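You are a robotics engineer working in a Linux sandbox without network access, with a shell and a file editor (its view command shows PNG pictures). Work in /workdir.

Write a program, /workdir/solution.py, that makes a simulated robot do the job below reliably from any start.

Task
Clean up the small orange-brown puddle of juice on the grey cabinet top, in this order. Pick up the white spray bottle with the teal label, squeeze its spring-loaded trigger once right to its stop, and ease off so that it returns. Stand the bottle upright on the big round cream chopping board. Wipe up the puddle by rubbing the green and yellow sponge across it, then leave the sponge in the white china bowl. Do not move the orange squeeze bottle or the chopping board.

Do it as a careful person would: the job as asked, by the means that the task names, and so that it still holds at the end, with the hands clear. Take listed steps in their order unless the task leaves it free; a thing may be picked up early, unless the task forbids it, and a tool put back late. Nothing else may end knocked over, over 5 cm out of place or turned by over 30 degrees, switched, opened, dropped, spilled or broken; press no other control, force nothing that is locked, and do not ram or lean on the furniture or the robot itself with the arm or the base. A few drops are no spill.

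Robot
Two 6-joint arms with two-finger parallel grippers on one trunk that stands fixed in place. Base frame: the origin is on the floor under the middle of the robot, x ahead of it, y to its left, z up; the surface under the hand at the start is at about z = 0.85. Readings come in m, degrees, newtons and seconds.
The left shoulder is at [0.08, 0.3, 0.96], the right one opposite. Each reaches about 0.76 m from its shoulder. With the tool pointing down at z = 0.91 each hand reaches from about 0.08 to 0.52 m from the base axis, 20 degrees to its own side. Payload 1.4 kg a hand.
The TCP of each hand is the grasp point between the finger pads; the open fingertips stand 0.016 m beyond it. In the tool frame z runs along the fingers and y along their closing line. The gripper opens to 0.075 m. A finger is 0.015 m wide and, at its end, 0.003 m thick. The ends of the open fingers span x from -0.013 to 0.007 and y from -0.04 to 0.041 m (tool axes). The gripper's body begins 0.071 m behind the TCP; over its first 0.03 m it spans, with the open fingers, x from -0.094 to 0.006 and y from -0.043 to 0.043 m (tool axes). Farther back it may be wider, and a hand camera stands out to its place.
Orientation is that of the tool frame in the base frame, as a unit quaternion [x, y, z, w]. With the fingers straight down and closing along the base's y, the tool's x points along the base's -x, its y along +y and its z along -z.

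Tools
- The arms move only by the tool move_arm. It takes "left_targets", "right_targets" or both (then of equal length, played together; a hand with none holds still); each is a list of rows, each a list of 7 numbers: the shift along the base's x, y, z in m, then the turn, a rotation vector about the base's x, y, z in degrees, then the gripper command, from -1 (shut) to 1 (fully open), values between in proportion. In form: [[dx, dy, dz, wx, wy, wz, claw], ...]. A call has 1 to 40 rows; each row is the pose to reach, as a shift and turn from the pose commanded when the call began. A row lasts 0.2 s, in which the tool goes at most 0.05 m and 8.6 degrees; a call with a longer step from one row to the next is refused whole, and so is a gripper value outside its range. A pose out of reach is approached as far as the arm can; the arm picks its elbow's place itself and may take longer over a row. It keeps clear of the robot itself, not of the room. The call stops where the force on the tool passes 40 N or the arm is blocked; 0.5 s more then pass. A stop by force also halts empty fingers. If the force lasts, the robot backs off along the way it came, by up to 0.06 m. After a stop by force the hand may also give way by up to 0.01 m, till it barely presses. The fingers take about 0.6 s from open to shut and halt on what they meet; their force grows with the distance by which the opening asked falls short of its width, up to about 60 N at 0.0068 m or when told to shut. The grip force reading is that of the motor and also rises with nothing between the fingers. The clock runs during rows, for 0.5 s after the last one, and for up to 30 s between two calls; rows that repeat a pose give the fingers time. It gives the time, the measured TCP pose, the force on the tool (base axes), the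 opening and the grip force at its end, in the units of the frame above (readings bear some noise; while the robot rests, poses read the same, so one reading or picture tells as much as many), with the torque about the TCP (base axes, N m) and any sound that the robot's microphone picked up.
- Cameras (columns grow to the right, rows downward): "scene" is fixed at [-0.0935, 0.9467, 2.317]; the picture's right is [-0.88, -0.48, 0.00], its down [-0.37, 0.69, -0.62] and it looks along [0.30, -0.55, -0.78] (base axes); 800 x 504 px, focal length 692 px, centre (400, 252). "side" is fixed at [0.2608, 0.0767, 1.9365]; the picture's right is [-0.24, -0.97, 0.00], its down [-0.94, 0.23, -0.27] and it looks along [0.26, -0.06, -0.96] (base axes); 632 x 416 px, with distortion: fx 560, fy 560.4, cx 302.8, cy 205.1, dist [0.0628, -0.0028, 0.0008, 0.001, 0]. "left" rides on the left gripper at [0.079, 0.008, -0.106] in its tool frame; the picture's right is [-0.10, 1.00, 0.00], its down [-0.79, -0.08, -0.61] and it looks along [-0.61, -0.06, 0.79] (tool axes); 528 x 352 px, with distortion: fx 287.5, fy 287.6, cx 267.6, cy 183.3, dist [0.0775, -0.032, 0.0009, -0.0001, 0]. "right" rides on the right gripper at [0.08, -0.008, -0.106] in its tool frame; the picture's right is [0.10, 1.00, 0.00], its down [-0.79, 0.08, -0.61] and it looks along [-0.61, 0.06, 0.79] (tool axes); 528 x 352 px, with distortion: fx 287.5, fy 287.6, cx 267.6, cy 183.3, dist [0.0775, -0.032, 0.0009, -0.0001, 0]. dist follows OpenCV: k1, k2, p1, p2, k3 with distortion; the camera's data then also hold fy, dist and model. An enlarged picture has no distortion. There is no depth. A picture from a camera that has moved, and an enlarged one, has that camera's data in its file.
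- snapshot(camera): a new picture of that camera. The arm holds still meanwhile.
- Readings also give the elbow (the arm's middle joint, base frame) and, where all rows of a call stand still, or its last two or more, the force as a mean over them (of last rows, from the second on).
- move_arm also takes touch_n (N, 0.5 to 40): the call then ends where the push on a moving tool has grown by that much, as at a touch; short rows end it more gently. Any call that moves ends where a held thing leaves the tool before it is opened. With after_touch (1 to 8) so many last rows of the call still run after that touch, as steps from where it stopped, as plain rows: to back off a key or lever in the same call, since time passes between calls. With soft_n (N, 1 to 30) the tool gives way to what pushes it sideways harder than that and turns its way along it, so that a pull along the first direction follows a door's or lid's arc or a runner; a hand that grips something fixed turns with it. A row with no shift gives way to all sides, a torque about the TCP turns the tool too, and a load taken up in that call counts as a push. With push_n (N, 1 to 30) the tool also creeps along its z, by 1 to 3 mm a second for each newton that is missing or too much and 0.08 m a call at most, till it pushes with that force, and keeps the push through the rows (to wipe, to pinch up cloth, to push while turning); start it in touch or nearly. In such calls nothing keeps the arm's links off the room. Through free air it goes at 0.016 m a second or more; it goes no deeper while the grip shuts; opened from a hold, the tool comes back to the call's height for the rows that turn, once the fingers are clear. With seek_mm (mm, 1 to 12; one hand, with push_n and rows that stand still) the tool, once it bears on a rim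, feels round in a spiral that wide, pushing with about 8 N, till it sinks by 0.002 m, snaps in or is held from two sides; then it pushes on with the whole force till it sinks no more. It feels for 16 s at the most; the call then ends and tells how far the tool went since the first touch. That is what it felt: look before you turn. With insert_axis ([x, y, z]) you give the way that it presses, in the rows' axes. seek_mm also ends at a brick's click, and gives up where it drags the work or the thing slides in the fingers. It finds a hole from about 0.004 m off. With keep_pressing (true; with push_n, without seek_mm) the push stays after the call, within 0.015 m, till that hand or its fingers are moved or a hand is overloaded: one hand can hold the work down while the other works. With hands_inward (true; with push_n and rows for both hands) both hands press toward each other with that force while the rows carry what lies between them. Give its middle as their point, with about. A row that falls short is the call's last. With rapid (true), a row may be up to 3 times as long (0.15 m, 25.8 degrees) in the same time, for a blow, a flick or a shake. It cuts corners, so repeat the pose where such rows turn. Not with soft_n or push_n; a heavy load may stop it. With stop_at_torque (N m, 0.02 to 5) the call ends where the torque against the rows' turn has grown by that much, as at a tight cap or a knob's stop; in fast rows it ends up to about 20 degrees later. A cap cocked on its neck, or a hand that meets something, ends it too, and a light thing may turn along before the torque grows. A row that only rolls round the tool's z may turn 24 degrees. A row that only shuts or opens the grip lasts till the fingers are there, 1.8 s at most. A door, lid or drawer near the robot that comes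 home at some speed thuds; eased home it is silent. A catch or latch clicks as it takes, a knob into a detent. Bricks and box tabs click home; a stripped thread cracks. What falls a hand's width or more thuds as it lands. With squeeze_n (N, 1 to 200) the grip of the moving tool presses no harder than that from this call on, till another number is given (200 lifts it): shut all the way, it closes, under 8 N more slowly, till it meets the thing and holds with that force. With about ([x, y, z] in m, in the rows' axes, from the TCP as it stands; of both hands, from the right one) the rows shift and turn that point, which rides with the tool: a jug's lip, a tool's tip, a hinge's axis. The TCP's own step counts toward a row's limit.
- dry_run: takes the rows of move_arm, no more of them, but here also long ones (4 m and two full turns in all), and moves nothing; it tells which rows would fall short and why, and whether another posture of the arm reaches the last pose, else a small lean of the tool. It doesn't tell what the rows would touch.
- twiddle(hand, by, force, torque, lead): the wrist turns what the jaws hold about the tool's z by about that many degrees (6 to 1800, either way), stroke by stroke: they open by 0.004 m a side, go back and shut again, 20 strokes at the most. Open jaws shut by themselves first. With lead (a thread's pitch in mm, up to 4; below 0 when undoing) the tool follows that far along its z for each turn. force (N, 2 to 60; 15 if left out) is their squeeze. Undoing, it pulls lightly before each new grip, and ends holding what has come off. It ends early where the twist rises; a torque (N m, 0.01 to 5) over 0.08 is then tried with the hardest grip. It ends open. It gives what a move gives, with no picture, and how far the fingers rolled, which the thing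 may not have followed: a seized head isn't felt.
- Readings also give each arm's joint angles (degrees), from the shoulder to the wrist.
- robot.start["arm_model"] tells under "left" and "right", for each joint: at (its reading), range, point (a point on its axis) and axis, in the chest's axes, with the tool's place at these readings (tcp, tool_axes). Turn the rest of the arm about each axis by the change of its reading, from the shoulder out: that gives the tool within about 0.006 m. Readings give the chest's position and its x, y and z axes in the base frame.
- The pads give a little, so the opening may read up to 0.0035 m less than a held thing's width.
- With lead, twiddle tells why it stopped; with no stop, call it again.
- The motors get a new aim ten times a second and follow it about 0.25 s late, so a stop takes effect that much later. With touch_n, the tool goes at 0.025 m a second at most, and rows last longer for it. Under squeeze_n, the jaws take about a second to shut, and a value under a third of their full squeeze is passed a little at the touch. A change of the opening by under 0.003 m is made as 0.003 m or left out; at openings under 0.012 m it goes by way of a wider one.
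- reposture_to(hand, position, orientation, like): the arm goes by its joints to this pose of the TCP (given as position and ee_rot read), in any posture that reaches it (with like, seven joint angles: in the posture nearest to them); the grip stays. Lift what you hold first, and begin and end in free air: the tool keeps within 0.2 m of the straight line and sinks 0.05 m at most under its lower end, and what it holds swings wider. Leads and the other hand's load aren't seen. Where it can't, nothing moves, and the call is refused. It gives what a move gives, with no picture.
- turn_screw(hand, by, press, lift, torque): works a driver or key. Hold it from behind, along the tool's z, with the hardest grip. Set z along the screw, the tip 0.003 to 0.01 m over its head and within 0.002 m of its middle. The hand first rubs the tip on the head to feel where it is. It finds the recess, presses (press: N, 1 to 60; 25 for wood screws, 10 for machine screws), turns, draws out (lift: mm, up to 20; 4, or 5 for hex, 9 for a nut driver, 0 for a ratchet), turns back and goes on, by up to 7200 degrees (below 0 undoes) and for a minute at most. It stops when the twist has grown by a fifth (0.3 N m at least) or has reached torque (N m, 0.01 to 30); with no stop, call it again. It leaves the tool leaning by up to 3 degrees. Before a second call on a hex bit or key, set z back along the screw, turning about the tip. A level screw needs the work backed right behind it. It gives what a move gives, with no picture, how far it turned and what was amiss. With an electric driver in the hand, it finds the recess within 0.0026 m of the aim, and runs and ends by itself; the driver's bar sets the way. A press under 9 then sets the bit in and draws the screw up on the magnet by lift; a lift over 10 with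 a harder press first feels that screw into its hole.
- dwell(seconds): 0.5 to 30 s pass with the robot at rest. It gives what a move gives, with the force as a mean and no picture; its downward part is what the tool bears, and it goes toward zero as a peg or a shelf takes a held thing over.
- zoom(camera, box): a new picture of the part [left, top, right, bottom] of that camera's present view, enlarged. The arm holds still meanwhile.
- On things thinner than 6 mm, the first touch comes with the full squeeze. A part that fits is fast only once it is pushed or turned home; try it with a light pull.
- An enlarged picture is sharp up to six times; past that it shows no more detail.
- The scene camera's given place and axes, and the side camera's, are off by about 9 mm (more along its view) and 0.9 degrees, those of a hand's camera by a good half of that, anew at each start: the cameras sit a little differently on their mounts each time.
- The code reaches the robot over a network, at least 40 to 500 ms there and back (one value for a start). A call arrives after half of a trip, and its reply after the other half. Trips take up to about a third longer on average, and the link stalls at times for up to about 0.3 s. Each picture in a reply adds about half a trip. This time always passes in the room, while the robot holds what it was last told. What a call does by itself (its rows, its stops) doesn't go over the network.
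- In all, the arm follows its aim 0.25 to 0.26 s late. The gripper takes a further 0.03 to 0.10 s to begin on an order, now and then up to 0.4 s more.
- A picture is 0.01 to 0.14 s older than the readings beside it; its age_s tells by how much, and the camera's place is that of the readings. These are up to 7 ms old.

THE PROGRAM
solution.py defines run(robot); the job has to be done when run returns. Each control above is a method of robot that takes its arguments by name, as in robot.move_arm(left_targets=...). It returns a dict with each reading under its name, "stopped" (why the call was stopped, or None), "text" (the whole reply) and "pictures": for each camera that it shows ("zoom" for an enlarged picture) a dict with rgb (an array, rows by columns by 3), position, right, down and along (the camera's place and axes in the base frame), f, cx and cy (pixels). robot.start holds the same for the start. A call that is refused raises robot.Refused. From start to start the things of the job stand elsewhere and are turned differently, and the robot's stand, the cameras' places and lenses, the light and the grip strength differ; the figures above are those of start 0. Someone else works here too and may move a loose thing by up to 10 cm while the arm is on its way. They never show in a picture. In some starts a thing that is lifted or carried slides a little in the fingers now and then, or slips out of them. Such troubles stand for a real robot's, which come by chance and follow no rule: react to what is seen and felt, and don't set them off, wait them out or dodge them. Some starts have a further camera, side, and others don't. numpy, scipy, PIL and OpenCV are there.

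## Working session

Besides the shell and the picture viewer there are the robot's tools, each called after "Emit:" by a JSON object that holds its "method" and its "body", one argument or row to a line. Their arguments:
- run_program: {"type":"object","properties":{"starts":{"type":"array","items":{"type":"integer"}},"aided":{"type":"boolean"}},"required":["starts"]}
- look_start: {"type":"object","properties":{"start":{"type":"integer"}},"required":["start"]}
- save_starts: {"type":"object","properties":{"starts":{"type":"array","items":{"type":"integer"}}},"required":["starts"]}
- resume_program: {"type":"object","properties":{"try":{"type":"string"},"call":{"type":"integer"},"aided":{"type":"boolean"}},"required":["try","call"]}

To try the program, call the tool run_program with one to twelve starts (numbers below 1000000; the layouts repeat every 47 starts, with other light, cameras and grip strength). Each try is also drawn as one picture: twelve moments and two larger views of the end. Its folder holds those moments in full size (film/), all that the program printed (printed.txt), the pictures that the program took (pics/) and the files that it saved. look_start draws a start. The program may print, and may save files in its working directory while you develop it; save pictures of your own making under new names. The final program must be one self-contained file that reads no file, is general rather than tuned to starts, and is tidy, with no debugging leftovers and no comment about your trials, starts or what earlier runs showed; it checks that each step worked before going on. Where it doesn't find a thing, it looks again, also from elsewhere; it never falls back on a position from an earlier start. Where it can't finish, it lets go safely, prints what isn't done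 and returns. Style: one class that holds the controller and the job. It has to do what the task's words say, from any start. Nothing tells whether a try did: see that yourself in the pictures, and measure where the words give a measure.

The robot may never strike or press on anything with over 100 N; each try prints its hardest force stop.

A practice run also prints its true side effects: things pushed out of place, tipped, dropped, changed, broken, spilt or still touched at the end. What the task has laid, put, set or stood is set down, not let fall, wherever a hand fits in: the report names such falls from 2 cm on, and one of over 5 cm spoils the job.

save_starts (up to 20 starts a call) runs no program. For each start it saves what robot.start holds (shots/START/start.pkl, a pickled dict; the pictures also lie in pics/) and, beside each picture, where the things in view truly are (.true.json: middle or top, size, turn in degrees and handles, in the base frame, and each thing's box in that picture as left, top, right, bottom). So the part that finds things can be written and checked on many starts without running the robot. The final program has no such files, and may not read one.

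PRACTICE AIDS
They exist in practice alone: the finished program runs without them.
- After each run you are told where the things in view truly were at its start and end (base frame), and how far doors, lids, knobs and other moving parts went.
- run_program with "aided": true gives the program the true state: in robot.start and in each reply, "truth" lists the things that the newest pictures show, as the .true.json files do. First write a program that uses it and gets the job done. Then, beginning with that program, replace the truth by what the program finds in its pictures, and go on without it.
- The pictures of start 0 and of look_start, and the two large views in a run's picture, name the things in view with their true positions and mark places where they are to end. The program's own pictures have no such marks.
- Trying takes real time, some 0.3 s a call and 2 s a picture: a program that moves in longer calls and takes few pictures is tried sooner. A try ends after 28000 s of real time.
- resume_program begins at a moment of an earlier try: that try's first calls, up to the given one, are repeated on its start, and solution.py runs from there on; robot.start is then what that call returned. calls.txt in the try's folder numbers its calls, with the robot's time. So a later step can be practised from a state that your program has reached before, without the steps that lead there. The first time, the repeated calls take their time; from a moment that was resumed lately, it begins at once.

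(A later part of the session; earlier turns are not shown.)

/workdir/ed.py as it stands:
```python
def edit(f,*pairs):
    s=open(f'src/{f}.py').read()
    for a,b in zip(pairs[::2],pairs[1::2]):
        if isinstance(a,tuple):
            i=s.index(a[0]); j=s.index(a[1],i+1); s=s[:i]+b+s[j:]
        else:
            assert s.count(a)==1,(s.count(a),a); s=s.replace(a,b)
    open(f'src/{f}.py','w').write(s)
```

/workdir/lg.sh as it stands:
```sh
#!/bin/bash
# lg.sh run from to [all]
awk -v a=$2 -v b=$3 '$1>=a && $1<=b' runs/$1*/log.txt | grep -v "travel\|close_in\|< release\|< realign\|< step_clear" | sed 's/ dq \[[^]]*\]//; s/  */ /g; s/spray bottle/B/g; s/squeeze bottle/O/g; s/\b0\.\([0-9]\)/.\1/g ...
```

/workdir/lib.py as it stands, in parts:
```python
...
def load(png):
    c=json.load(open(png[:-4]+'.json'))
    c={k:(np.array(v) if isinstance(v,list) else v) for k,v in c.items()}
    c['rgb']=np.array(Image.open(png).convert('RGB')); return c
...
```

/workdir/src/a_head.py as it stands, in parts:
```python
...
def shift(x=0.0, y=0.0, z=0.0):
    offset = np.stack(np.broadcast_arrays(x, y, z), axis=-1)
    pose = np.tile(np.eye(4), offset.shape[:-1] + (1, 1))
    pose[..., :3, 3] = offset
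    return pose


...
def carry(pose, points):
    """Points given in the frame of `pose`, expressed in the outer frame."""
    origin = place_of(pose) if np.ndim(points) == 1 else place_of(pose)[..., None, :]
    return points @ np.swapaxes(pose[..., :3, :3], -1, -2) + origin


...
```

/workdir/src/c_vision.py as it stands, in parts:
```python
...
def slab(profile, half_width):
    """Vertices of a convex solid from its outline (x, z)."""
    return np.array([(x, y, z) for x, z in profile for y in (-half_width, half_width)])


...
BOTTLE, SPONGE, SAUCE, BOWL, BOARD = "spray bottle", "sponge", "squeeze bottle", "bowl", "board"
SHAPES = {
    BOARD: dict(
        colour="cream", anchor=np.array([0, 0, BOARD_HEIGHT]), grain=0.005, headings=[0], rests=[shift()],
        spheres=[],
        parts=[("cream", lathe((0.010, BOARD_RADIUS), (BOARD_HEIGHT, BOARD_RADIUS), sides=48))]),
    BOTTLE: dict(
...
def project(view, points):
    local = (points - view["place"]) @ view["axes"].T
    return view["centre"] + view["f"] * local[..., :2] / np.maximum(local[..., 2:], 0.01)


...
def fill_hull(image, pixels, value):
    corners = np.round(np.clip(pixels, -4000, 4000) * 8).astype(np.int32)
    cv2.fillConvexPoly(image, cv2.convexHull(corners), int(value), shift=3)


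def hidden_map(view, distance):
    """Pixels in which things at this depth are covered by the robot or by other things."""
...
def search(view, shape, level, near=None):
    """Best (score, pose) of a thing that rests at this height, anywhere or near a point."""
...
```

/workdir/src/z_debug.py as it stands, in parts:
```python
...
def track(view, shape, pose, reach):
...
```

View /workdir/v/a.png

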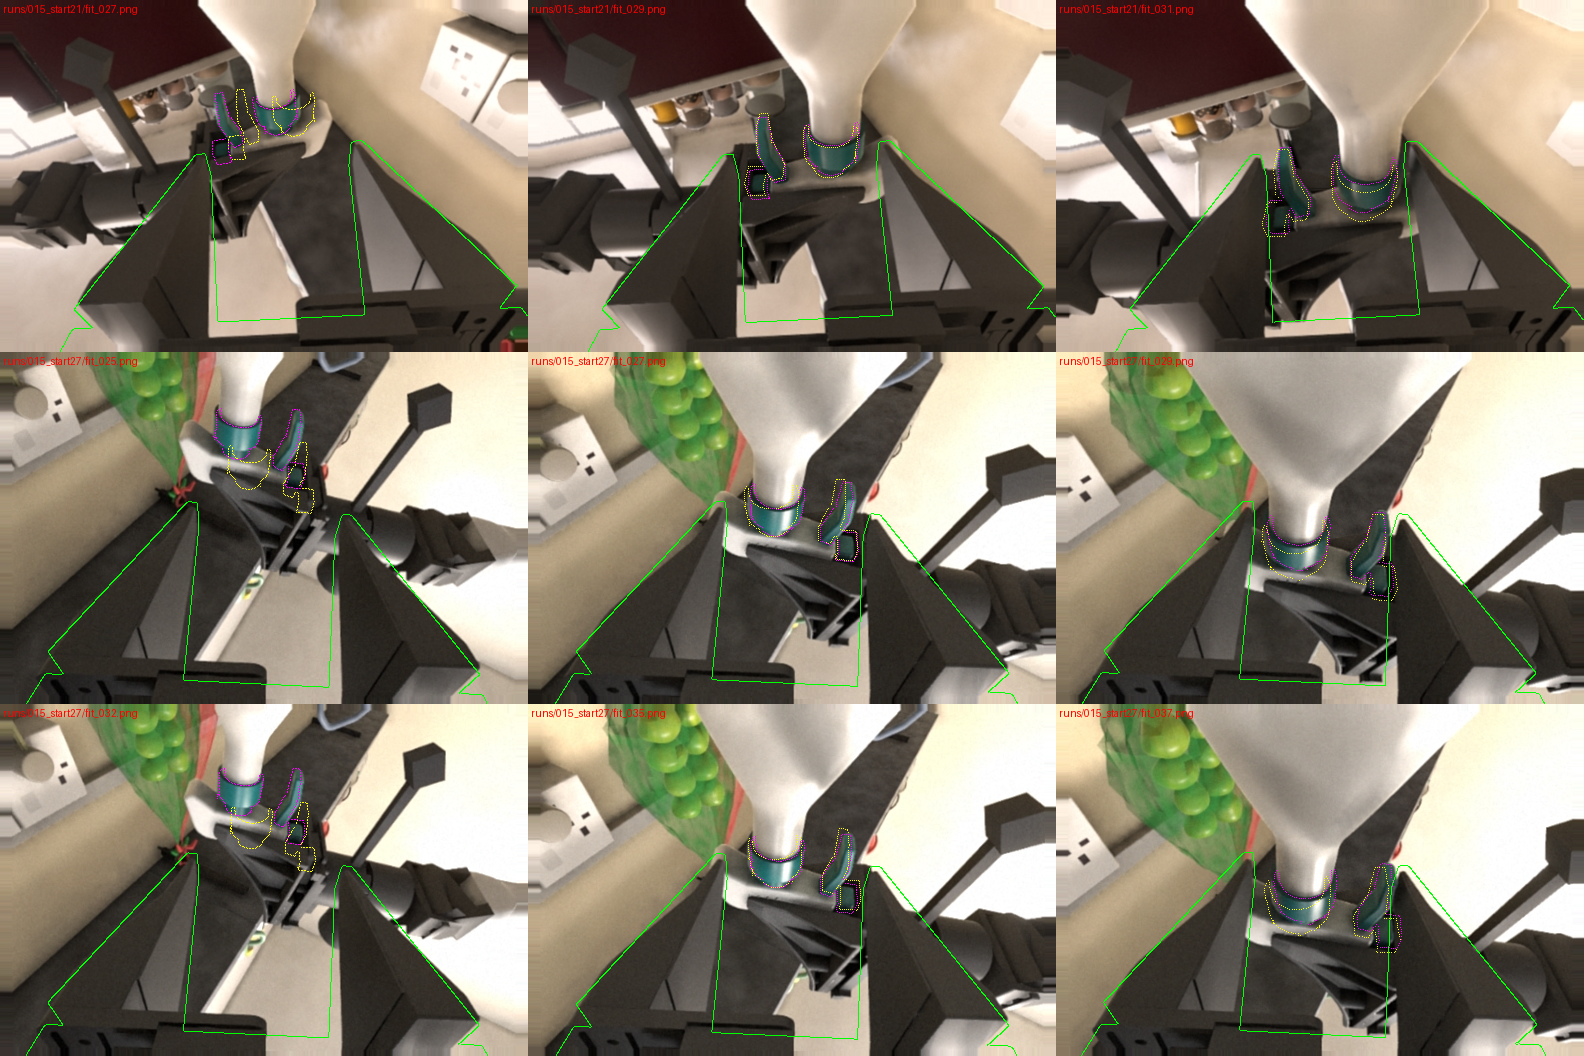

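```bash
cd /workdir && cat src/c_vision.py
```

```text
# ---------------------------------------------------------------- shapes of the things

def circle(radius, count):
    angle = np.linspace(0, 2 * np.pi, count, endpoint=False)
    return radius * np.column_stack([np.cos(angle), np.sin(angle)])


def lathe(*rings, sides=24, power=1.0):
    """Vertices of a convex solid from rings (z, half length[, half width])."""
    unit = np.sign(circle(1, sides)) * np.abs(circle(1, sides)) ** power
    return np.vstack([np.column_stack([unit * (r[1], r[-1]), np.full(sides, r[0])]) for r in rings])


def slab(profile, half_width):
    """Vertices of a convex solid from its outline (x, z)."""
    return np.array([(x, y, z) for x, z in profile for y in (-half_width, half_width)])


def pad(half_length, half_width, half_height, corner):
    """Vertices of a box with rounded upright edges."""
    post = lathe((-half_height, corner), (half_height, corner), sides=12)
    return np.vstack([post + (a * (half_length - corner), b * (half_width - corner), 0)
                      for a, b in product((-1, 1), repeat=2)])


def finger(side, opening, length, margin=0.0):
    """Vertices of the end of one wedge-shaped finger in the tool frame."""
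    return np.array([(x, side * (opening / 2 + y), 0.016 + margin - back) for back in (0.0, length)
                     for x in (0.006 + margin, -0.006 - back - margin)
                     for y in (-margin, 0.003 + 0.24 * back + margin)])


# Each shape lists convex parts with their colours, the colour whose outline is fitted, the point
# by which it is placed in a picture, the size of a pixel and the headings for a search, the poses
# in which it rests on a surface and spheres (x, y, z, radius) that cover it.
BOTTLE, SPONGE, SAUCE, BOWL, BOARD = "spray bottle", "sponge", "squeeze bottle", "bowl", "board"
SHAPES = {
    BOARD: dict(
        colour="cream", anchor=np.array([0, 0, BOARD_HEIGHT]), grain=0.005, headings=[0], rests=[shift()],
        spheres=[],
        parts=[("cream", lathe((0.010, BOARD_RADIUS), (BOARD_HEIGHT, BOARD_RADIUS), sides=48))]),
    BOTTLE: dict(
        colour="teal", anchor=np.array([0, 0, 0.22]), grain=0.002, headings=range(0, 360, 15), rests=[shift()],
        spheres=[(x, 0, z, 0.031) for x in (-0.023, 0.023) for z in (0.03, 0.07, 0.11)]
        + [(0, 0, 0.155, 0.028), (0, 0, 0.2, 0.018), (0.04, 0, 0.218, 0.012)]
        + [(x, 0, 0.254, 0.016) for x in (-0.022, 0.0, 0.022, 0.043)],
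        parts=[("", lathe((0.0, 0.052, 0.029), (0.112, 0.052, 0.029), power=0.7)),
               ("white", lathe((0.112, 0.052, 0.029), (0.135, 0.044, 0.025), (0.185, 0.014, 0.0135))),
               ("white", lathe((0.185, 0.013), (0.212, 0.013))),
               ("teal", lathe((0.212, 0.016), (0.229, 0.016))),
               ("teal", lathe((0.229, 0.0105), (0.241, 0.0105))),
               ("white", slab([(-0.018, 0.240), (0.011, 0.241), (0.011, 0.268), (-0.020, 0.267)], 0.012)),
               ("white", slab([(0.011, 0.241), (0.044, 0.251), (0.044, 0.268), (0.011, 0.268)], 0.012)),
               ("white", slab([(-0.018, 0.240), (-0.020, 0.267), (-0.029, 0.262), (-0.038, 0.235),
                               (-0.034, 0.231)], 0.012)),
               ("teal", slab([(0.045, 0.252), (0.058, 0.252), (0.058, 0.266), (0.045, 0.266)], 0.008)),
               ("teal", slab([(0.031, 0.247), (0.039, 0.250), (0.0445, 0.224), (0.037, 0.224)], 0.0065)),
               ("teal", slab([(0.037, 0.224), (0.0445, 0.224), (0.042, 0.204), (0.037, 0.204)], 0.0065))]),
    SAUCE: dict(
        colour="orange", anchor=np.array([0, 0, 0.09]), grain=0.003, headings=[0], rests=[shift()],
        spheres=[(0, 0, z, 0.029) for z in np.linspace(0.028, 0.153, 6)] + [(0, 0, 0.2, 0.012)],
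        parts=[("orange", lathe((0.003, 0.026), (0.150, 0.026), (0.176, 0.022))),
               ("orange", lathe((0.176, 0.008), (0.211, 0.003)))]),
    SPONGE: dict(
        colour="sponge", anchor=np.zeros(3), grain=0.003, headings=range(0, 180, 15), rests=[shift(z=0.016)],
        spheres=[(x, y, 0, 0.018) for x in (-0.031, 0, 0.031) for y in (-0.015, 0.015)],
        parts=[("sponge", pad(0.046, 0.031, 0.015, 0.007))]),
    BOWL: dict(
        colour="pale", anchor=np.array([0, 0, BOWL_HEIGHT]), grain=0.004, headings=[0], rests=[shift()],
        spheres=[(x, y, 0.044, 0.013) for x, y in circle(0.07, 20)]
        + [(x, y, 0.012, 0.018) for x, y in circle(0.04, 6)],
        parts=[("pale", lathe((0.051, BOWL_RADIUS), (BOWL_HEIGHT, BOWL_RADIUS), sides=32))]),
}

# Two edges of an open finger, as its camera sees them: (x, y, z) in the tool frame.
FINGER_EDGES = [
    [(-0.0048, 0.0375, 0.0144), (-0.0162, 0.0375, 0.0024), (-0.0235, 0.0375, -0.0076), (-0.0313, 0.0375, -0.0196)],
    [(0.006, 0.0395, 0.0144), (0.006, 0.0434, -0.0076), (0.006, 0.0475, -0.0196), (0.006, 0.0545, -0.0356)]]


def levelled(shape, pose, level):
    """The nearest pose in which a thing rests on a surface at this height."""
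    rest = max(shape["rests"], key=lambda candidate: candidate[2, :3] @ pose[2, :3])
    offset, anchor = carry(rest, shape["anchor"]), carry(pose, shape["anchor"])
    return shift(*anchor[:2], level) @ turn(Z, heading_of(pose @ inv(rest))) @ shift(*-offset[:2]) @ rest


def spheres_of(name, pose):
    spheres = np.reshape(SHAPES[name]["spheres"], (-1, 4))
    return np.column_stack([carry(pose, spheres[:, :3]), spheres[:, 3]])


# ---------------------------------------------------------------- pictures

def make_view(picture, correction):
    """A picture without lens distortion, with its pinhole camera moved by the pose `correction`."""
    rgb, f = np.ascontiguousarray(picture["rgb"]), float(picture["f"])
    centre = np.array([picture["cx"], picture["cy"]]) - 0.5
    if picture.get("dist") is not None:
        lens = np.array([[f, 0, centre[0]], [0, picture.get("fy", f), centre[1]], [0, 0, 1]])
        square = np.array([[f, 0, centre[0]], [0, f, centre[1]], [0, 0, 1]])
        maps = cv2.initUndistortRectifyMap(lens, np.asarray(picture["dist"], float), None, square,
                                           rgb.shape[1::-1], cv2.CV_32FC1)
        rgb = cv2.remap(rgb, *maps, cv2.INTER_LINEAR, borderMode=cv2.BORDER_REPLICATE)
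    axes = np.array([picture["right"], picture["down"], picture["along"]], float) @ correction[:3, :3].T
    return dict(rgb=rgb, f=f, centre=centre, place=carry(correction, np.array(picture["position"], float)),
                axes=axes, grey=np.full(3, 140.0), screens=np.zeros((0, 4)), covers=[], maps={})


def depth(view, points):
    return (points - view["place"]) @ view["axes"][2]


def project(view, points):
    local = (points - view["place"]) @ view["axes"].T
    return view["centre"] + view["f"] * local[..., :2] / np.maximum(local[..., 2:], 0.01)


def sight(view, pixels):
    """Directions through pixels, scaled to unit depth."""
    return (pixels - view["centre"]) / view["f"] @ view["axes"][:2] + view["axes"][2]


def on_level(view, pixels, height):
    rays = sight(view, pixels)
    return view["place"] + rays * (height - view["place"][2]) / np.minimum(rays[..., 2:], -1e-3)


def in_picture(view, pixels, border=0):
    return np.all((pixels >= border) & (pixels <= np.array(view["rgb"].shape[1::-1]) - 1 - border), axis=-1)


def sample(image, pixels, order=1):
    return map_coordinates(image, [pixels[..., 1], pixels[..., 0]], order=order, mode="nearest")


def surface_grid(xs, ys, step):
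    x, y = np.meshgrid(np.arange(*xs, step), np.arange(*ys, step), indexing="ij")
    return np.stack([x, y, np.full_like(x, TOP)], axis=-1)


def top_colour(view):
    """The colour in which this camera sees the grey top: the commonest dull colour there."""
    pixels = project(view, surface_grid((0.53, 0.72), (-0.30, -0.03), 0.003)).reshape(-1, 2)
    pixels = pixels[in_picture(view, pixels)].astype(int)
    colours = cv2.blur(view["rgb"], (3, 3))[pixels[:, 1], pixels[:, 0]].astype(float)
    colours = colours[(np.ptp(colours, axis=1) < 0.3 * colours.max(axis=1)) & (colours.mean(axis=1) > 70)]
    if len(colours) < 1000:
        return view["grey"]
    level = np.log(colours.mean(axis=1))
    near = np.abs(level - np.percentile(level, np.arange(15, 56, 3))[:, None]) < 0.07
    return colours[near[near.sum(axis=1).argmax()]].mean(axis=0)


def colour_map(view, colour):
    """How well each pixel matches a named colour, from 0 to 1."""
    if colour not in view["maps"]:
        balanced = cv2.GaussianBlur((view["rgb"] / view["grey"]).astype(np.float32), (0, 0), 0.7)
        hue, saturation, value = cv2.split(cv2.cvtColor(balanced, cv2.COLOR_RGB2HSV))
        vivid = saturation * value / (value + 0.06)
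        warmth = (balanced[..., 0] - balanced[..., 2]) / (value + 0.06)

        def hues(a, b, c, d):
            return ramp(hue, a, b) * ramp(hue, d, c)

        view["maps"][colour] = {
            "teal": lambda: hues(150, 163, 200, 212) * ramp(vivid, 0.1, 0.34),
            "white": lambda: ramp(value, 0.55, 0.9) * ramp(vivid, 0.3, 0.18),
            "sponge": lambda: np.maximum(hues(34, 40, 100, 110) * ramp(vivid, 0.2, 0.45),
                                         hues(70, 90, 158, 170) * ramp(vivid, 0.1, 0.32)),
            "orange": lambda: hues(8, 14, 36, 42) * ramp(vivid, 0.5, 0.7),
            "juice": lambda: hues(8, 16, 38, 44) * ramp(vivid, 0.06, 0.36) * ramp(value, 0.4, 0.6),
            "grey": lambda: ramp(value, 0.4, 0.6) * ramp(value, 1.5, 1.25) * ramp(vivid, 0.16, 0.08),
            "pale": lambda: ramp(value, 0.75, 1.45) * ramp(vivid, 0.3, 0.15),
            "cream": lambda: ramp(value, 0.85, 1.45) * ramp(warmth, -0.02, 0.08),
        }[colour]().astype(np.float32)
    return view["maps"][colour]


def fill_hull(image, pixels, value):
    corners = np.round(np.clip(pixels, -4000, 4000) * 8).astype(np.int32)
    cv2.fillConvexPoly(image, cv2.convexHull(corners), int(value), shift=3)


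def hidden_map(view, distance):
    """Pixels in which things at this depth are covered by the robot or by other things."""
    hidden = np.zeros(view["rgb"].shape[:2], np.uint8)
    centres, radii = view["screens"][:, :3], view["screens"][:, 3]
    for pixel, z, radius in zip(project(view, centres), depth(view, centres), radii):
        if 3 * radius < z < distance and np.abs(pixel).max() < 1e4:
            cv2.circle(hidden, (int(pixel[0]), int(pixel[1])), int(view["f"] * radius / z), 1, -1)
    for solid in view["covers"]:
        fill_hull(hidden, project(view, solid), 1)
    return hidden


def paint(view, parts, pose, size, corner=0.0, scale=1.0):
    """Picture that holds the number (from 1) of the foremost part in each pixel."""
    image = np.zeros(size, np.uint8)
    solids = [carry(pose, points) for _, points in parts]
    for index in np.argsort([-norm(solid.mean(axis=0) - view["place"]) for solid in solids]):
        fill_hull(image, (project(view, solids[index]) - corner) * scale, index + 1)
    return image


def slide(view, shape, poses, reach):
    """Slide the shape, drawn in each pose, over the picture; gives (score, pose, anchor pixel).

    All poses share the place of the anchor. The score is 1 for a perfect match.
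    """
    anchor = carry(poses[0], shape["anchor"])
    middle, distance = project(view, anchor), depth(view, anchor)
    if distance < 0.05:
        return []
    colours = np.array([""] + [colour for colour, _ in shape["parts"]])
    extent = max(norm(points - shape["anchor"], axis=1).max()
                 for colour, points in shape["parts"] if colour == shape["colour"])
    half, play = int(1.25 * extent / shape["grain"]) + 5, int(reach / shape["grain"])
    scale = distance / view["f"] / shape["grain"]
    steps = np.arange(-half - play, half + play + 1) / scale
    pixels = middle + np.stack(np.meshgrid(steps, steps), axis=-1)
    seen = in_picture(view, pixels).astype(np.float32)
    main = sample(colour_map(view, shape["colour"]), pixels) * seen
    if main.sum() < 20:
        return []
    seen *= 1 - sample(hidden_map(view, distance), pixels, 0)
    white = sample(colour_map(view, "white"), pixels)

    def mean_under(image, mask):
        mask = mask.astype(np.float32)
        known = cv2.matchTemplate(seen, mask, cv2.TM_CCORR)
        return cv2.matchTemplate(image * seen, mask, cv2.TM_CCORR) / (0.9 * known + 0.1 * mask.sum() + 1)

    found = []
    for pose in poses:
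        drawn = paint(view, shape["parts"], pose, (2 * half + 1,) * 2, middle - half / scale, scale)
        inside = (colours == shape["colour"])[drawn].astype(np.uint8)
        around = cv2.dilate(inside, np.ones((9, 9), np.uint8)) - inside
        score = mean_under(main, inside) + mean_under(1 - main, around) - 1
        if "white" in colours and not view["covers"]:
            score -= 0.5 * mean_under(1 - white, (colours == "white")[drawn])
        row, column = np.unravel_index(score.argmax(), score.shape)
        found.append((float(score[row, column]), pose, middle + (np.array([column, row]) - play) / scale))
    return found


def outline(view, shape, pose):
    """Points (in the shape's frame) on the visible border of its colour, and their normals in the picture."""
    points, normals, owners = [], [], []
    spacing = max(1.5, 0.6 * shape["grain"] * view["f"] / depth(view, carry(pose, shape["anchor"])))
    for index, (_, vertices) in enumerate(shape["parts"]):
        pixels = np.clip(project(view, carry(pose, vertices)), -2000, 2000)
        hull = cv2.convexHull(pixels.astype(np.float32), returnPoints=False)[:, 0]
        following = np.roll(hull, -1)
        edges = pixels[following] - pixels[hull]
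        lengths = norm(edges, axis=1) + 1e-9
        ends = np.cumsum(lengths)
        along = np.arange(spacing / 2, ends[-1], spacing)
        edge = np.searchsorted(ends, along)
        share = ((ends[edge] - along) / lengths[edge])[:, None]
        points.append(share * vertices[hull[edge]] + (1 - share) * vertices[following[edge]])
        normals.append(edges[edge][:, ::-1] * (1, -1) / lengths[edge, None])
        owners.append(np.full(len(edge), index + 1))
    points, normals, owners = np.vstack(points), np.vstack(normals), np.concatenate(owners)
    pixels = project(view, carry(pose, points))
    drawn = paint(view, shape["parts"], pose, view["rgb"].shape[:2])
    same = np.array([False] + [colour == shape["colour"] for colour, _ in shape["parts"]])
    keep = (in_picture(view, pixels, 10) & (sample(drawn, pixels - 1.5 * normals, 0) == owners)
            & (same[sample(drawn, pixels + 2.5 * normals, 0)] != same[owners]))
    return points[keep], np.where(same[owners, None], normals, -normals)[keep]


def edge_offsets(image, pixels, normals, reach, unit):
    """How far along each normal the image drops most steeply, and how clear that edge is."""
    offsets = np.linspace(-1, 1, 33) * (reach + 0.5) * unit
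    profile = sample(image, pixels[:, None] + offsets[:, None] * normals[:, None])
    span = max(1, round(0.4 * unit / (offsets[1] - offsets[0])))
    offsets = offsets[span:-span]
    drop = np.maximum(profile[:, :-2 * span] - profile[:, 2 * span:], 0)
    peak = (drop * (1 - 0.4 * np.abs(offsets) / offsets[-1])).argmax(axis=1)
    mass = drop ** 2 * (np.abs(np.arange(len(offsets)) - peak[:, None]) <= 2 * span)
    return mass @ offsets / (mass.sum(axis=1) + 1e-9), ramp(drop.max(axis=1), 0.06, 0.3)


def fit_outline(view, shape, pose, spread):
    """Pull the shape's outline onto the colour edges; gives the share that fits and the pose.

    `spread` tells how far the pose may be off: along x, y, z, then about them.
    """
    image, anchor = colour_map(view, shape["colour"]), shape["anchor"]
    spread = np.r_[spread[:3], np.radians(spread[3:])]
    hidden = hidden_map(view, depth(view, carry(pose, anchor)))
    total, agreed = np.zeros(6), 0.0
    for reach in (4, 3, 2, 1.5, 1, 1, 0.75):
        middle = carry(pose, anchor)
        if depth(view, middle) < 0.05:
            return 0.0, pose
        unit = max(2.0, shape["grain"] * view["f"] / depth(view, middle))
        points, normals = outline(view, shape, pose)
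        points = carry(pose, points)
        pixels = project(view, points)
        free = sample(hidden, pixels, 0) == 0
        points, normals, pixels = points[free], normals[free], pixels[free]
        if len(points) < 12:
            return 0.0, pose
        miss, strength = edge_offsets(image, pixels, normals, reach, unit)
        weight = strength / (1 + (miss / (0.4 * reach * unit)) ** 2) ** 2 / (0.6 * unit) ** 2
        moves = list(np.eye(3)) + [np.cross(axis, points - middle) for axis in np.eye(3)]
        slope = np.column_stack([((project(view, points + 1e-5 * move) - pixels) * normals).sum(axis=1) / 1e-5
                                 for move in moves])
        change = np.linalg.solve(slope.T * weight @ slope + np.diag(spread ** -2.0),
                                 slope.T @ (weight * miss) - total / spread ** 2)
        total += change
        pose = pose_from(middle + change[:3], Rotation.from_rotvec(change[3:])) @ shift(*-middle) @ pose
        agreed = float(np.mean((strength > 0.3) & (np.abs(miss) < 0.5 * unit)))
    return agreed, pose


def best_fit(view, shape, guesses, spread):
    """(score, pose) of the guess that matches the picture best once its outline is fitted."""
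    best = 0.0, None
    for guess in guesses:
        agreed, pose = fit_outline(view, shape, guess, spread)
        for score, _, _ in slide(view, shape, [pose], 0.0):
            if (score + agreed) / 2 > best[0]:
                best = (score + agreed) / 2, pose
    return best


def search(view, shape, level, near=None):
    """Best (score, pose) of a thing that rests at this height, anywhere or near a point."""
    spots = surface_grid(*AREA, 0.14).reshape(-1, 3) + (0.07, 0.01, 0) if near is None else [near]
    matches = []
    for rest, spot in product(shape["rests"], spots):
        offset = carry(rest, shape["anchor"])
        anchor = np.r_[spot[:2], level + offset[2]]
        poses = shift(*anchor) @ turn(Z, np.array(shape["headings"])) @ shift(*-offset) @ rest
        for score, pose, pixel in slide(view, shape, poses, 0.1 if near is None else 0.03):
            place = on_level(view, pixel, anchor[2])
            if all(low < value < high for value, (low, high) in zip(place, AREA)):
                matches.append((score, shift(*place - anchor) @ pose))
    guesses = []
    for _, guess in sorted(matches, key=lambda match: -match[0])[:40]:
        if not any(np.all(np.less(apart(guess, other), (0.02, 25))) for other in guesses):
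            guesses.append(guess)
    score, pose = best_fit(view, shape, guesses[:5], [0.02, 0.02, 0.006, 0.5, 0.5, 20])
    if pose is None:
        return score, pose
    pixel, pose = project(view, carry(pose, shape["anchor"])), levelled(shape, pose, level)
    anchor = carry(pose, shape["anchor"])
    return score, shift(*on_level(view, pixel, anchor[2]) - anchor) @ pose


def track(view, shape, pose, reach):
    """Best (score, pose) of a thing that is close to the camera and within `reach` of a pose."""
    anchor, guesses = carry(pose, shape["anchor"]), []
    ray = (anchor - view["place"]) / norm(anchor - view["place"])
    for step in np.array([0.0, -0.6, 0.6]) * reach:
        for _, _, pixel in slide(view, shape, [shift(*step * ray) @ pose], reach):
            place = view["place"] + sight(view, pixel) * depth(view, anchor + step * ray)
            guesses.append(shift(*place - anchor) @ pose)
    return best_fit(view, shape, guesses, [0.02, 0.02, 0.02, 2, 2, 4])


def finger_shift(view):
    """Best (score, shift) that lays the open fingers on the edges in a view, given in the tool frame."""
    ends = np.array([pair for edge in FINGER_EDGES for pair in zip(edge, edge[1:])])
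    ends = np.vstack([ends, ends * (1, -1, 1)])
    points = np.linspace(ends[:, 0], ends[:, 1], 10, endpoint=False)
    along = np.diff(project(view, ends), axis=1)[:, 0]
    along /= norm(along, axis=1, keepdims=True)
    best = np.zeros(3)
    for step, count, blur in ((0.0012, 13, 1.8), (0.0003, 7, 1.0)):
        grid = np.column_stack(combinations(*[np.arange(-count, count + 1)] * 3))
        shifts = best + grid * (step, step, 2 * step) @ view["axes"]
        down, right = np.gradient(np.log(cv2.GaussianBlur(view["rgb"].mean(axis=2), (0, 0), blur) + 20))
        pixels, steepness = project(view, points + shifts[:, None, None]), np.hypot(down, right) + 0.04
        across = sample(right / steepness, pixels) * along[:, 1] - sample(down / steepness, pixels) * along[:, 0]
        scores = (across ** 2).mean(axis=(1, 2))
        best = shifts[scores.argmax()]
    return scores.max(), best


def juice_on_top(view, grid):
    """Strength of the juice colour at points of the top, and which of them are in sight."""
    pixels = project(view, grid)
    seen = in_picture(view, pixels) & (sample(hidden_map(view, np.inf), pixels, 0) == 0)
    return sample(colour_map(view, "juice"), pixels) * seen, seen


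def find_puddle(view, board):
    """Best (score, points) of a roundish patch of juice with the grey top around it."""
    grid = surface_grid(*AREA, 0.003)
    juice, seen = juice_on_top(view, grid)
    seen &= norm(grid - place_of(board), axis=-1) > BOARD_RADIUS + 0.005
    grey = sample(colour_map(view, "grey"), project(view, grid)) * seen
    wet = cv2.morphologyEx(((juice > 0.4) & seen).astype(np.uint8), cv2.MORPH_CLOSE, np.ones((3, 3), np.uint8))
    count, labels, stats, _ = cv2.connectedComponentsWithStats(wet)
    best = 0.0, None
    for label in range(1, count):
        if not 60 < stats[label, cv2.CC_STAT_AREA] < 1500:
            continue
        patch = (labels == label).astype(np.uint8)
        ring = cv2.dilate(patch, np.ones((11, 11), np.uint8)) > cv2.dilate(patch, np.ones((5, 5), np.uint8))
        narrow, wide = np.sqrt(np.abs(np.linalg.eigvalsh(np.cov(grid[patch > 0][:, :2].T))))
        score = grey[ring].mean() * ramp(narrow / wide, 0.1, 0.5) * ramp(patch.sum(), 0, 150)
        if score > best[0]:
            best = float(score), grid[patch > 0]
    return best
```

```bash
cd /workdir && cat > tw.py <<'E'
exec(open('tv.py').read().split("if __name__")[0])
import glob
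def cast(view):
    m=np.zeros(view['rgb'].shape[:2],np.uint8)
    for s in view['covers'][:2]: fill_hull(m,project(view,s),1)
    c=view['rgb'][m>0].astype(float); c=c[c.mean(1)>25]
    return np.median(c/c.mean(1,keepdims=True),axis=0)
for r in sorted(glob.glob('runs/015*'))+sorted(glob.glob('runs/013*')):
    out=[]
    for f in sorted(glob.glob(r+'/fit_*.pkl'))[:12]:
        view,col,pose,reach=pickle.load(open(f,'rb')); sh=SHAPES[BOTTLE if col=='teal' else SPONGE]
        a=track(view,sh,pose,reach); c=cast(view); b=track(dict(view,maps={},grey=140*c),sh,pose,reach)
        out.append('%s%2.0f>%2.0f'%(col[0],100*a[0],100*b[0]))
    print(r[5:],np.round(c,2),' '.join(out),flush=True)
E
timeout 560 python tw.py 2>&1 | head -30 | cut -c1-200
```

```text
015_start13 [1.16 0.96 0.89] t61>67 t65>70 t66>77 t67>75 t65>75 t72>87 t66>79 t50>68 t46>65 t50>67 t49>67 s77>84
015_start15 [1.08 1.   0.92] t78>85 t77>85 t65>72 t67>76 t67>71 t69>80 t78>85 t79>84 t64>76 t66>75 t64>72 t65>74
015_start16 [1.03 1.   0.97] t86>89 t87>86 t77>83 t77>80 t89>88 t78>83 t82>84 t72>81 t72>77 t60>67 t60>69 t60>66
015_start20 [1.04 0.99 0.97] t74>78 t76>77 t82>83 t80>81 t67>69 t63>69 t60>65 t56>62 s78>82 s78>81 s70>73 s75>81
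015_start21 [1.16 0.99 0.84] t71>83 t72>81 t70>78 t71>78 t52>73 t47>75 t35>71 t53>71 t48>74 t48>73 t34>71 t49>72
015_start22 [1.04 0.99 0.97] t77>80 t76>77 t81>82 t66>77 t62>71 t62>75 t64>75 s86>92 s83>91 s81>88
015_start23 [1.01 1.   0.99] t83>84 t85>86 t85>87 t87>87 t89>90 t89>91 t87>89 t74>75 t73>73 t73>73 s79>82 s79>80
015_start24 [1.05 0.99 0.97] t88>88 t82>82 t75>77 t78>81 t72>74 t74>75 t71>74 t68>71 s91>93 s89>93 s89>93 s85>88
015_start27 [1.1  1.01 0.89] t73>85 t76>82 t73>84 t58>72 t51>73 t40>68 t58>71 t53>73 t34>69 t59>72 t53>73 t54>74
015_start28 [1.06 0.99 0.96] t79>84 t77>82 t74>78 t76>77 t61>74 t60>74 t52>68 t52>69 t53>68 t52>68 s88>95 s88>94
015_start29 [1.06 0.99 0.96] t73>76 t75>80 t76>83 t73>74 t69>72 t72>73 t70>74 t71>73 t72>74 t66>68 t67>71 s77>83
013_start11 [1.02 1.01 0.96] t82>82 t89>90 t82>82 t72>84 t66>76 t54>70 s79>80 s82>70 s83>76 s93>93 s93>93
013_start12 [1.07 0.99 0.93] t74>79 t71>83 t69>75 t71>79 t72>76 t62>70 t64>73 s96>96 s95>95 s94>94
013_start14 [1.03 1.   0.98] t76>76 t76>75 t75>78 t74>78 t76>82 t69>76 t59>70 t58>68 s72>84 s72>84 s93>93 s92>92
013_start17 [1.02 0.99 0.99] t76>85 t78>86 t75>79 t71>78 t74>77 t66>65 t62>62 t62>62 t56>56 t57>57 s93>93 s92>93
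013_start18 [1.05 0.98 0.97] t84>85 t78>82 t69>72 t69>72 t63>70 t67>73 t54>65 s72>81 s78>84 s80>85 s65>80
013_start19 [1.03 1.01 0.97] t83>86 t84>86 t84>88 t83>88 t81>85 t77>79 t74>77 t74>78 t69>74 t69>74 s85>88 s80>86
013_start25 [1.04 0.99 0.96] t82>84 t82>83 t81>84 t81>84 t79>81 t61>71 t62>72 t64>74 t65>72 t60>73 s75>77 s76>78
013_start26 [1.05 0.99 0.96] t74>75 t77>78 t75>81 t66>75 t73>78 t74>79 t61>68 t59>69 s84>89 s86>89 s87>91 s75>84
```

```bash
cd /workdir && cat > e1.py <<'E'
from ed import edit
edit('d_job','''        view["covers"].append(carry(tool, slab(''','''        view["grey"] = view["grey"] * colour_cast(view, hidden_map(view, 0.0) > 0)
        view["covers"].append(carry(tool, slab(''',
'TRIGGER = shift(0.014, 0, 0.210)','TRIGGER = shift(0.014, 0, 0.207)')
edit('c_vision','''def colour_map(view, colour):''','''def colour_cast(view, neutral):
    """The tint that the picture gives to pixels of colourless things."""
    colours = view["rgb"][neutral] + 1.0
    colours = colours[colours.mean(axis=1) >= np.median(colours.mean(axis=1))]
    return np.median(colours / colours.mean(axis=1, keepdims=True), axis=0)


def colour_map(view, colour):''')
E
python e1.py; for r in 015_start16 015_start23 012_start19; do echo $r; n=$(grep -n "w 0.00[0-9]* \|w 0.0 \|w -0.0" runs/$r/log.txt | head -1 | cut -d: -f2 | awk '{print $1}'); ./lg.sh $r $((n-2)) $((n+4)) | grep -v "route\|track" | head -16; done; grep -h INTOOL runs/015*/log.txt | sed 's/  */ /g' | awk '{$1="";print}' | sort | uniq | grep sponge | cut -c1-60 | awk 'NR%3==0' | head -20
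```

```text
015_start16
 22 < sight_of right B = <.6140 -.1073 .8608 o -25 0 3> TRUE [.611, -.118, .985] yaw 157.0 tilt 0 trig -.0 
 22 > realign [ .001 -.003 .011]
 23 . 60.9 r 2 <.6107 -.1183 1.1161 t -25 8 4> e [1 1 1] F5 lag4 w .0238 54.0 
 23 < take_hold right B = True 
 24 . 64.0 r 12 <.6114 -.1194 1.1919 t -25 3 10> e [ 2 0 22] F2 lag30 w .0 36.5 ['stopped in row 10 (right hand): the held thing left the tool; the commanded pose is now the measured one']
 24 < pick_bottle = right 
 24 > release right [ 0 0 -1.] .1
 25 . 65.7 r 2 <.6115 -.1198 1.1908 t -25 3 10> e [ 0 0 -1] F3 lag1 w .0748 .1 
 26 . 68.4 r 9 <.5208 -.0790 1.1938 t -25 4 10> e [ 0 0 -4] F5 lag6 w .0748 .0 
 27 < spot B = (.6994,<.5987 -.1245 .8500 o -27 0 0>) TRUE [.6, -.125, .985] yaw 157.0 tilt 0 trig -.0 
 28 . 72.1 r 10 <.2951 -.2238 1.0596 t 18 28 -0> e [-1 0 0] F4 lag4 w .0748 .1 
 28 > pick_bottle (left,right)
015_start23
 22 < sight_of right B = <.5776 -.1199 .8497 o 88 -1 -0> TRUE [.575, -.127, .985] yaw -90.0 tilt 0 trig -.0 
 22 > realign [ .002 .005 -0 ]
 23 . 53.3 r 2 <.5760 -.1208 1.1045 t 74 7 -1> e [0 0 0] F3 lag4 w .0238 58.1 
 23 < take_hold right B = True 
 24 . 56.3 r 12 <.5773 -.1180 1.1693 t 74 5 -7> e [ 2 3 10] F1 lag30 w .0 44.3 ['stopped in row 10 (right hand): the held thing left the tool; the commanded pose is now the measured one']
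 24 < pick_bottle = right 
 24 > release right [ 0 0 -1.] .1
 25 . 57.8 r 2 <.5773 -.1182 1.1694 t 74 5 -7> e [0 0 0] F2 lag0 
 26 . 60.3 r 9 <.5475 -.2135 1.1796 t 74 5 -7> e [-2 0 2] F3 lag6 
 27 < spot B = (.8404,<.5633 -.1234 .8500 o 70 0 0>) TRUE [.563, -.128, .985] yaw -107.0 tilt 0 trig -.0 
 28 . 63.9 r 11 <.2929 -.2236 1.0602 t 18 28 -0> e [-3 0 1] F5 lag3 
 28 > pick_bottle (left,right)
012_start19
 25 . 55.6 r 2 <.6815 -.0707 1.1171 t -17 -9 3> e [-1 1 3] F4 lag11 w .024 51.8 
 25 < take_hold right B = True 
 26 . 57.6 r 6 <.6829 -.0728 1.1232 t -17 -9 2> e [ 1 -1 -1] F10 lag76 w .024 51.4 
 27 . 60.1 r 5 <.6775 -.0744 1.2019 t -16 -15 8> e [-5 -2 43] F1 lag29 w .0 40.6 ['stopped in row 5 (right hand): the held thing left the tool; the commanded pose is now the measured one']
 27 < pick_bottle = right 
 27 > release right [ 0 0 -1.] .1
 28 . 61.9 r 2 <.6774 -.0742 1.2020 t -16 -15 8> e [0 0 0] F4 lag0 w .0749 .0 
 29 . 64.6 r 9 <.5861 -.0429 1.1755 t -16 -15 8> e [ 0 1 -1] F8 lag5 w .0749 .0 
 30 < spot B = (.8217,<.6693 -.0800 .8500 o -14 0 0>) TRUE [.686, -.086, .985] yaw 166.0 tilt 0 trig -.0 
 31 . 68.7 r 13 <.2948 -.2230 1.0641 t 18 27 0> e [-1 0 5] F5 lag8 w .0749 .0 
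 31 > pick_bottle (left,right)
 INTOOL sponge [ 1. -4. 2.] z 0.959 tilt None
 INTOOL sponge [ 2. -4. -9.] z 0.946 tilt None
 INTOOL sponge [ 3. -2. -5.] z 0.948 tilt None
 INTOOL sponge [ 3. -5. -2.] z 0.953 tilt None
 INTOOL sponge [-1. -2. 2.] z 0.905 tilt None
 INTOOL sponge [-2. -3. -6.] z 0.898 tilt None
```

```bash
cd /workdir && cat > moved.py <<'E'
import glob,re,sys,numpy as np
for r in sorted(sum([glob.glob(f'runs/{a}*') for a in sys.argv[1:]],[])):
    first={}; done=set(); out=[]; cnt={}
    for l in open(r+'/log.txt'):
        m=re.search(r'take_hold \w+ (spray bottle|sponge)',l)
        if m: done.add(m[1])
        m=re.search(r'> (pick_bottle|squeeze_trigger|stand_on_board|pick_sponge|wipe|put_in_bowl)',l)
        if m: cnt[m[1]]=cnt.get(m[1],0)+1
        m=re.search(r'(?:spot|sight_of \w+) (spray bottle|sponge|bowl|board|squeeze bottle) = .*TRUE \[(.*?)\]',l)
        if m and m[1] not in done:
            p=np.array(eval(m[2])); q=first.setdefault(m[1],p)
            if np.linalg.norm(p-q)>.008: out.append(f'{m[1]}@{l.split()[0]} {np.round(p-q,3)[:2]}'); first[m[1]]=p
        m=re.search(r"\['(stopped[^;]*|out of reach.{30})",l)
        if m: out.append(l.split()[0]+':'+m[1][-32:])
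        m=re.search(r'INTOOL spray bottle \[(.*?)\]',l)
        if m:
            v=np.array(m[1].split(),float)-(0,0,130)
            if np.abs(v).max()>9: out.append(f'in@{l.split()[0]}{v}')
    print(r[5:],''.join(str(v) for v in cnt.values()),'; '.join(out)[:200])
E
python moved.py 010 011 012 013 015
```

```text
010_start1 141111 
011_start0 111111 
011_start10 15120 sponge@348 [-0.016  0.008]
011_start19 113 
011_start2 121111 
011_start3 111111 
011_start4 111111 
012_start10 111111 
012_start11  
012_start19 21111 27:d): the held thing left the tool
012_start5 111111 
012_start6 111111 
012_start7 111111 
012_start8 111111 
012_start9 111111 
013_start11 114111 
013_start12 111111 
013_start14 111111 bowl@91 [-0.005  0.013]
013_start17 111111 
013_start18 111111 
013_start19 111111 
013_start25 111111 
013_start26 111111 
015_start13 111111 in@46[ -4. -12.  -2.]
015_start15 211111 in@49[10. -2. -2.]; in@51[11. -2. -2.]; in@53[10. -1. -3.]; in@56[11. -1. -3.]
015_start16 211111 24:d): the held thing left the tool
015_start20 111111 in@35[ -7. -10.  -2.]; in@41[-11.  -8.   8.]
015_start21 113 
015_start22 111111 in@25[-7. 11.  0.]; in@27[-7. 11.  0.]; in@29[-8. 11.  0.]; in@31[-8. 11.  0.]; in@37[-7. 15.  1.]
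015_start23 211111 24:d): the held thing left the tool
015_start24 111111 in@25[-10.   3.   1.]
015_start27 113 
015_start28 111111 in@44[ 3. 10. -6.]
015_start29 111111 in@31[13. -2. -1.]; in@33[14. -2. -1.]; in@35[14. -2. -1.]; in@37[14. -2. -1.]; in@39[14. -2. -1.]; in@45[15. -7.  0.]
```

```bash
cd /workdir && ./lg.sh 015_start15 13 40 | grep -v "route\|track" | head -50;  echo; ./lg.sh 013_start11 30 60 | grep -v "route\|track" | head -50
```

```text
 13 < head_grasps left = (7.782,<.0020 .0000 .2540 t 140 -14 -0>,<.0020 .0000 .2540 t 180 -14 0>) 
 13 < head_grasps right = (.9567,<.0020 .0000 .2540 t 175 -4 0>,<.0020 .0000 .2540 t 180 -4 0>) 
 14 . 37.0 r 11 <.5546 -.1445 1.0942 t 30 -4 0> e [ 0 0 -1] F4 lag3 
 15 < spot B = (.81,<.6588 -.0827 .8500 o -143 0 0>) TRUE [.648, -.087, .985] yaw 32.0 tilt 0 trig -.0 
 16 < sight_of right B = <.6545 -.0960 .8409 o -148 -2 1> TRUE [.648, -.087, .985] yaw 32.0 tilt 0 trig -.0 
 17 . 39.6 r 6 <.5907 -.1213 1.0914 t 27 -2 -1> e [-1 1 -1] F7 lag4 
 18 < sight_of right B = <.6518 -.0946 .8410 o -149 -2 1> TRUE [.648, -.087, .985] yaw 32.0 tilt 0 trig -.0 
 19 . 42.5 r 10 <.6537 -.0857 1.0961 t 27 -2 -1> e [-1 0 1] F7 lag6 
 20 < sight_of right B = <.6626 -.0818 .8471 o -148 -0 1> TRUE [.648, -.087, .985] yaw 32.0 tilt 0 trig -.0 
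 21 . 43.8 r 2 <.6602 -.0791 1.1018 t 27 -4 -1> e [-1 0 1] F8 lag4 
 22 < sight_of right B = <.6533 -.0856 .8434 o -146 -1 1> TRUE [.648, -.087, .985] yaw 32.0 tilt 0 trig -.0 
 23 . 45.1 r 2 <.6545 -.0818 1.0897 t 29 -3 -0> e [ 1 1 -8] F6 lag12 
 24 . 46.1 r 2 <.6529 -.0829 1.0981 t 29 -3 -1> e [0 0 1] F4 lag8 
 25 < sight_of right B = <.6701 -.0893 .8491 o -147 0 3> TRUE [.648, -.087, .985] yaw 32.0 tilt 0 trig -.0 
 26 . 47.4 r 2 <.6599 -.0811 1.1099 t 28 -5 -3> e [-2 0 7] F5 lag6 
 27 . 48.4 r 2 <.6615 -.0809 1.1043 t 28 -4 -3> e [0 0 1] F4 lag4 
 28 < sight_of right B = <.6536 -.0862 .8436 o -146 -1 0> TRUE [.648, -.087, .985] yaw 32.0 tilt 0 trig -.0 
 29 . 51.5 r 11 <.5544 -.1439 1.0944 t 30 -4 -0> e [ 0 0 -1] F6 lag5 
 29 < pick_bottle = None 
 29 > pick_bottle (left,right)
 30 < spot board = (.9477,<.6513 .2162 .8500 o 2 0 0>) TRUE [.643, .213, .858] yaw -4.0 tilt 0 
 30 < spot B = (.8114,<.6588 -.0827 .8500 o -143 0 0>) TRUE [.648, -.087, .985] yaw 32.0 tilt 0 trig -.0 
 30 < spot O = (.7244,<.5142 -.2810 .8500 o -1 0 0>) TRUE [.504, -.28, .955] yaw 122.0 tilt 0 
 30 < spot sponge = (.9147,<.5718 -.1898 .8660 o 3 0 0>) TRUE [.561, -.192, .866] yaw 1 top .882 
 30 < spot bowl = (.6845,<.7218 -.2985 .8500 o -2 0 0>) TRUE [.712, -.302, .878] yaw 178.0 tilt 0 
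 31 < head_grasps left = (7.785,<.0020 .0000 .2540 t 140 -14 -0>,<.0020 .0000 .2540 t 180 -14 0>) 
 31 < head_grasps right = (.9563,<.0020 .0000 .2540 t 175 -4 0>,<.0020 .0000 .2540 t 180 -4 0>) 
 32 < spot B = (.8094,<.6588 -.0827 .8500 o -143 0 0>) TRUE [.648, -.087, .985] yaw 32.0 tilt 0 trig -.0 
 33 < sight_of right B = <.6501 -.0972 .8407 o -149 -2 1> TRUE [.648, -.087, .985] yaw 32.0 tilt 0 trig -.0 
 34 . 54.8 r 5 <.5882 -.1236 1.0919 t 26 -2 -1> e [1 0 0] F4 lag3 
 35 < sight_of right B = <.6481 -.0942 .8404 o -149 -2 1> TRUE [.648, -.087, .985] yaw 32.0 tilt 0 trig -.0 
 36 . 57.7 r 10 <.6539 -.0873 1.0946 t 27 -2 -1> e [0 0 0] F7 lag4 
 37 < sight_of right B = <.6573 -.0854 .8446 o -146 -1 1> TRUE [.648, -.087, .985] yaw 32.0 tilt 0 trig -.0 
 38 . 59.0 r 2 <.6573 -.0811 1.1006 t 29 -3 -1> e [ 0 -1 2] F3 lag3 
 39 < sight_of right B = <.6555 -.0891 .8434 o -146 -1 1> TRUE [.648, -.087, .985] yaw 32.0 tilt 0 trig -.0 
 40 . 60.1 r 1 <.6547 -.0854 1.0913 t 29 -3 -1> e [ 1 0 -6] F5 lag10 

 30 . 66.2 l 2 <.5947 -.0318 1.0813 t -67 -12 1> e [ 1 0 -4] F5 lag7 
 31 . 67.2 l 2 <.5939 -.0319 1.0804 t -67 -12 1> e [ 0 0 -5] F3 lag9 
 32 . 68.2 l 2 <.5938 -.0318 1.0857 t -67 -12 2> e [0 0 1] F4 lag11 
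 33 < sight_of left B = <.5977 -.0639 .8869 o 23 -1 4> TRUE [.598, -.077, 1.023] yaw -160.0 tilt 3 trig -.0 
 34 . 70.3 l 6 <.6086 -.0666 1.1031 t -67 -12 2> e [0 1 7] F8 lag10 
 35 . 71.4 l 2 <.6094 -.0677 1.0960 t -67 -11 1> e [1 0 0] F7 lag12 
 36 < sight_of left B = <.6014 -.0685 .8877 o 21 -2 3> TRUE [.599, -.077, 1.024] yaw -160.0 tilt 3 trig -.0 
 37 . 73.3 l 2 <.6077 -.0702 1.0957 t -67 -11 -1> e [-1 -2 0] F2 lag12 w .0497 56.7 ['heard: click']
 38 . 74.6 l 2 <.6112 -.0671 1.0940 t -66 -11 1> e [ 2 1 -2] F3 lag11 w .0747 .1 
 39 . 77.0 l 9 <.5725 .0215 1.0728 t -67 -11 1> e [ 1 -1 -3] F6 lag8 w .0747 .0 
 39 < squeeze_trigger = True 
 40 . 80.4 l 14 <.3058 .2784 1.0601 t -5 28 1> e [-1 0 1] F4 lag11 w .0747 .0 
 40 > stand_on_board right
 41 . 85.5 r 22 <.5596 .1706 1.1738 t 40 0 3> e [-2 -2 3] F9 lag102 w .0238 59.7 
 42 < spot board = (.9063,<.5821 .1945 .8500 o -2 0 0>) TRUE [.586, .195, .858] yaw -84.0 tilt 0 
 43 . 88.1 r 6 <.5598 .1732 1.1509 t 41 -1 3> e [-2 1 9] F10 lag105 w .0238 60.5 ['stops so far: 1', 'stopped in row 6 (right hand): the arm was blocked; the commanded pose is now the measured one']
 43 < stand_on_board = (left,right) 
 43 > stand_on_board right
 44 . 89.6 r 4 <.5598 .1691 1.1563 t 40 -0 2> e [ -2 -3 -15] F8 lag119 w .0238 60.1 ['stops so far: 1']
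 45 . 90.6 r 2 <.5609 .1703 1.1542 t 40 1 3> e [ -1 -1 -17] F15 lag103 w .0238 60.0 ['stops so far: 1']
 46 . 91.6 r 2 <.5612 .1732 1.1534 t 40 0 3> e [ 0 2 -18] F10 lag89 w .0238 60.1 ['stops so far: 1']
 47 . 92.6 r 2 <.5632 .1726 1.1529 t 40 0 3> e [ 2 1 -18] F21 lag87 w .0238 59.7 ['stops so far: 1']
 48 < spot board = (.9105,<.5821 .1945 .8500 o -2 0 0>) TRUE [.586, .195, .858] yaw -84.0 tilt 0 
 49 . 95.1 r 6 <.5632 .1742 1.1513 t 41 -4 3> e [2 3 9] F3 lag69 w .0238 59.8 ['stops so far: 2', 'stopped in row 6 (right hand): the arm was blocked; the commanded pose is now the measured one']
 49 < stand_on_board = (left,right) 
 49 > stand_on_board right
 50 . 96.4 r 3 <.5697 .1777 1.1544 t 41 -4 3> e [ 8 6 -17] F15 lag86 w .0238 59.7 ['stops so far: 2']
 51 . 97.4 r 2 <.5680 .1797 1.1545 t 41 -4 3> e [ 7 8 -17] F11 lag86 w .0238 59.9 ['stops so far: 2']
 52 . 98.4 r 2 <.5699 .1777 1.1542 t 41 -3 3> e [ 8 6 -17] F14 lag87 w .0238 60.2 ['stops so far: 2']
 53 . 99.4 r 2 <.5682 .1797 1.1546 t 41 -4 3> e [ 7 8 -16] F5 lag86 w .0238 60.2 ['stops so far: 2']
 54 < spot board = (.9128,<.5821 .1945 .8500 o -2 0 0>) TRUE [.586, .195, .858] yaw -84.0 tilt 0 
 55 . 102.0 r 6 <.5683 .1789 1.1518 t 41 -7 3> e [ 7 7 10] F1 lag69 w .0238 59.7 ['stops so far: 3', 'stopped in row 6 (right hand): the arm was blocked; the commanded pose is now the measured one']
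 55 < stand_on_board = (left,right) 
 55 > stand_on_board right
 56 . 103.7 r 5 <.5772 .1849 1.1544 t 40 -4 3> e [ 16 13 -17] F17 lag89 w .0238 60.1 ['stops so far: 3']
 57 . 104.7 r 2 <.5755 .1841 1.1583 t 41 -4 3> e [ 14 12 -13] F15 lag127 w .0238 59.8 ['stops so far: 3']
 58 . 105.7 r 2 <.5662 .1783 1.1895 t 41 -6 3> e [ 5 7 18] F23 lag119 w .0238 60.6 ['stops so far: 3']
 59 . 106.7 r 2 <.5677 .1763 1.1891 t 41 -6 3> e [ 6 5 18] F11 lag124 w .0238 60.0 ['stops so far: 3']
 60 < spot board = (.8998,<.5821 .1944 .8500 o -2 0 0>) TRUE [.586, .195, .858] yaw -84.0 tilt 0 
```

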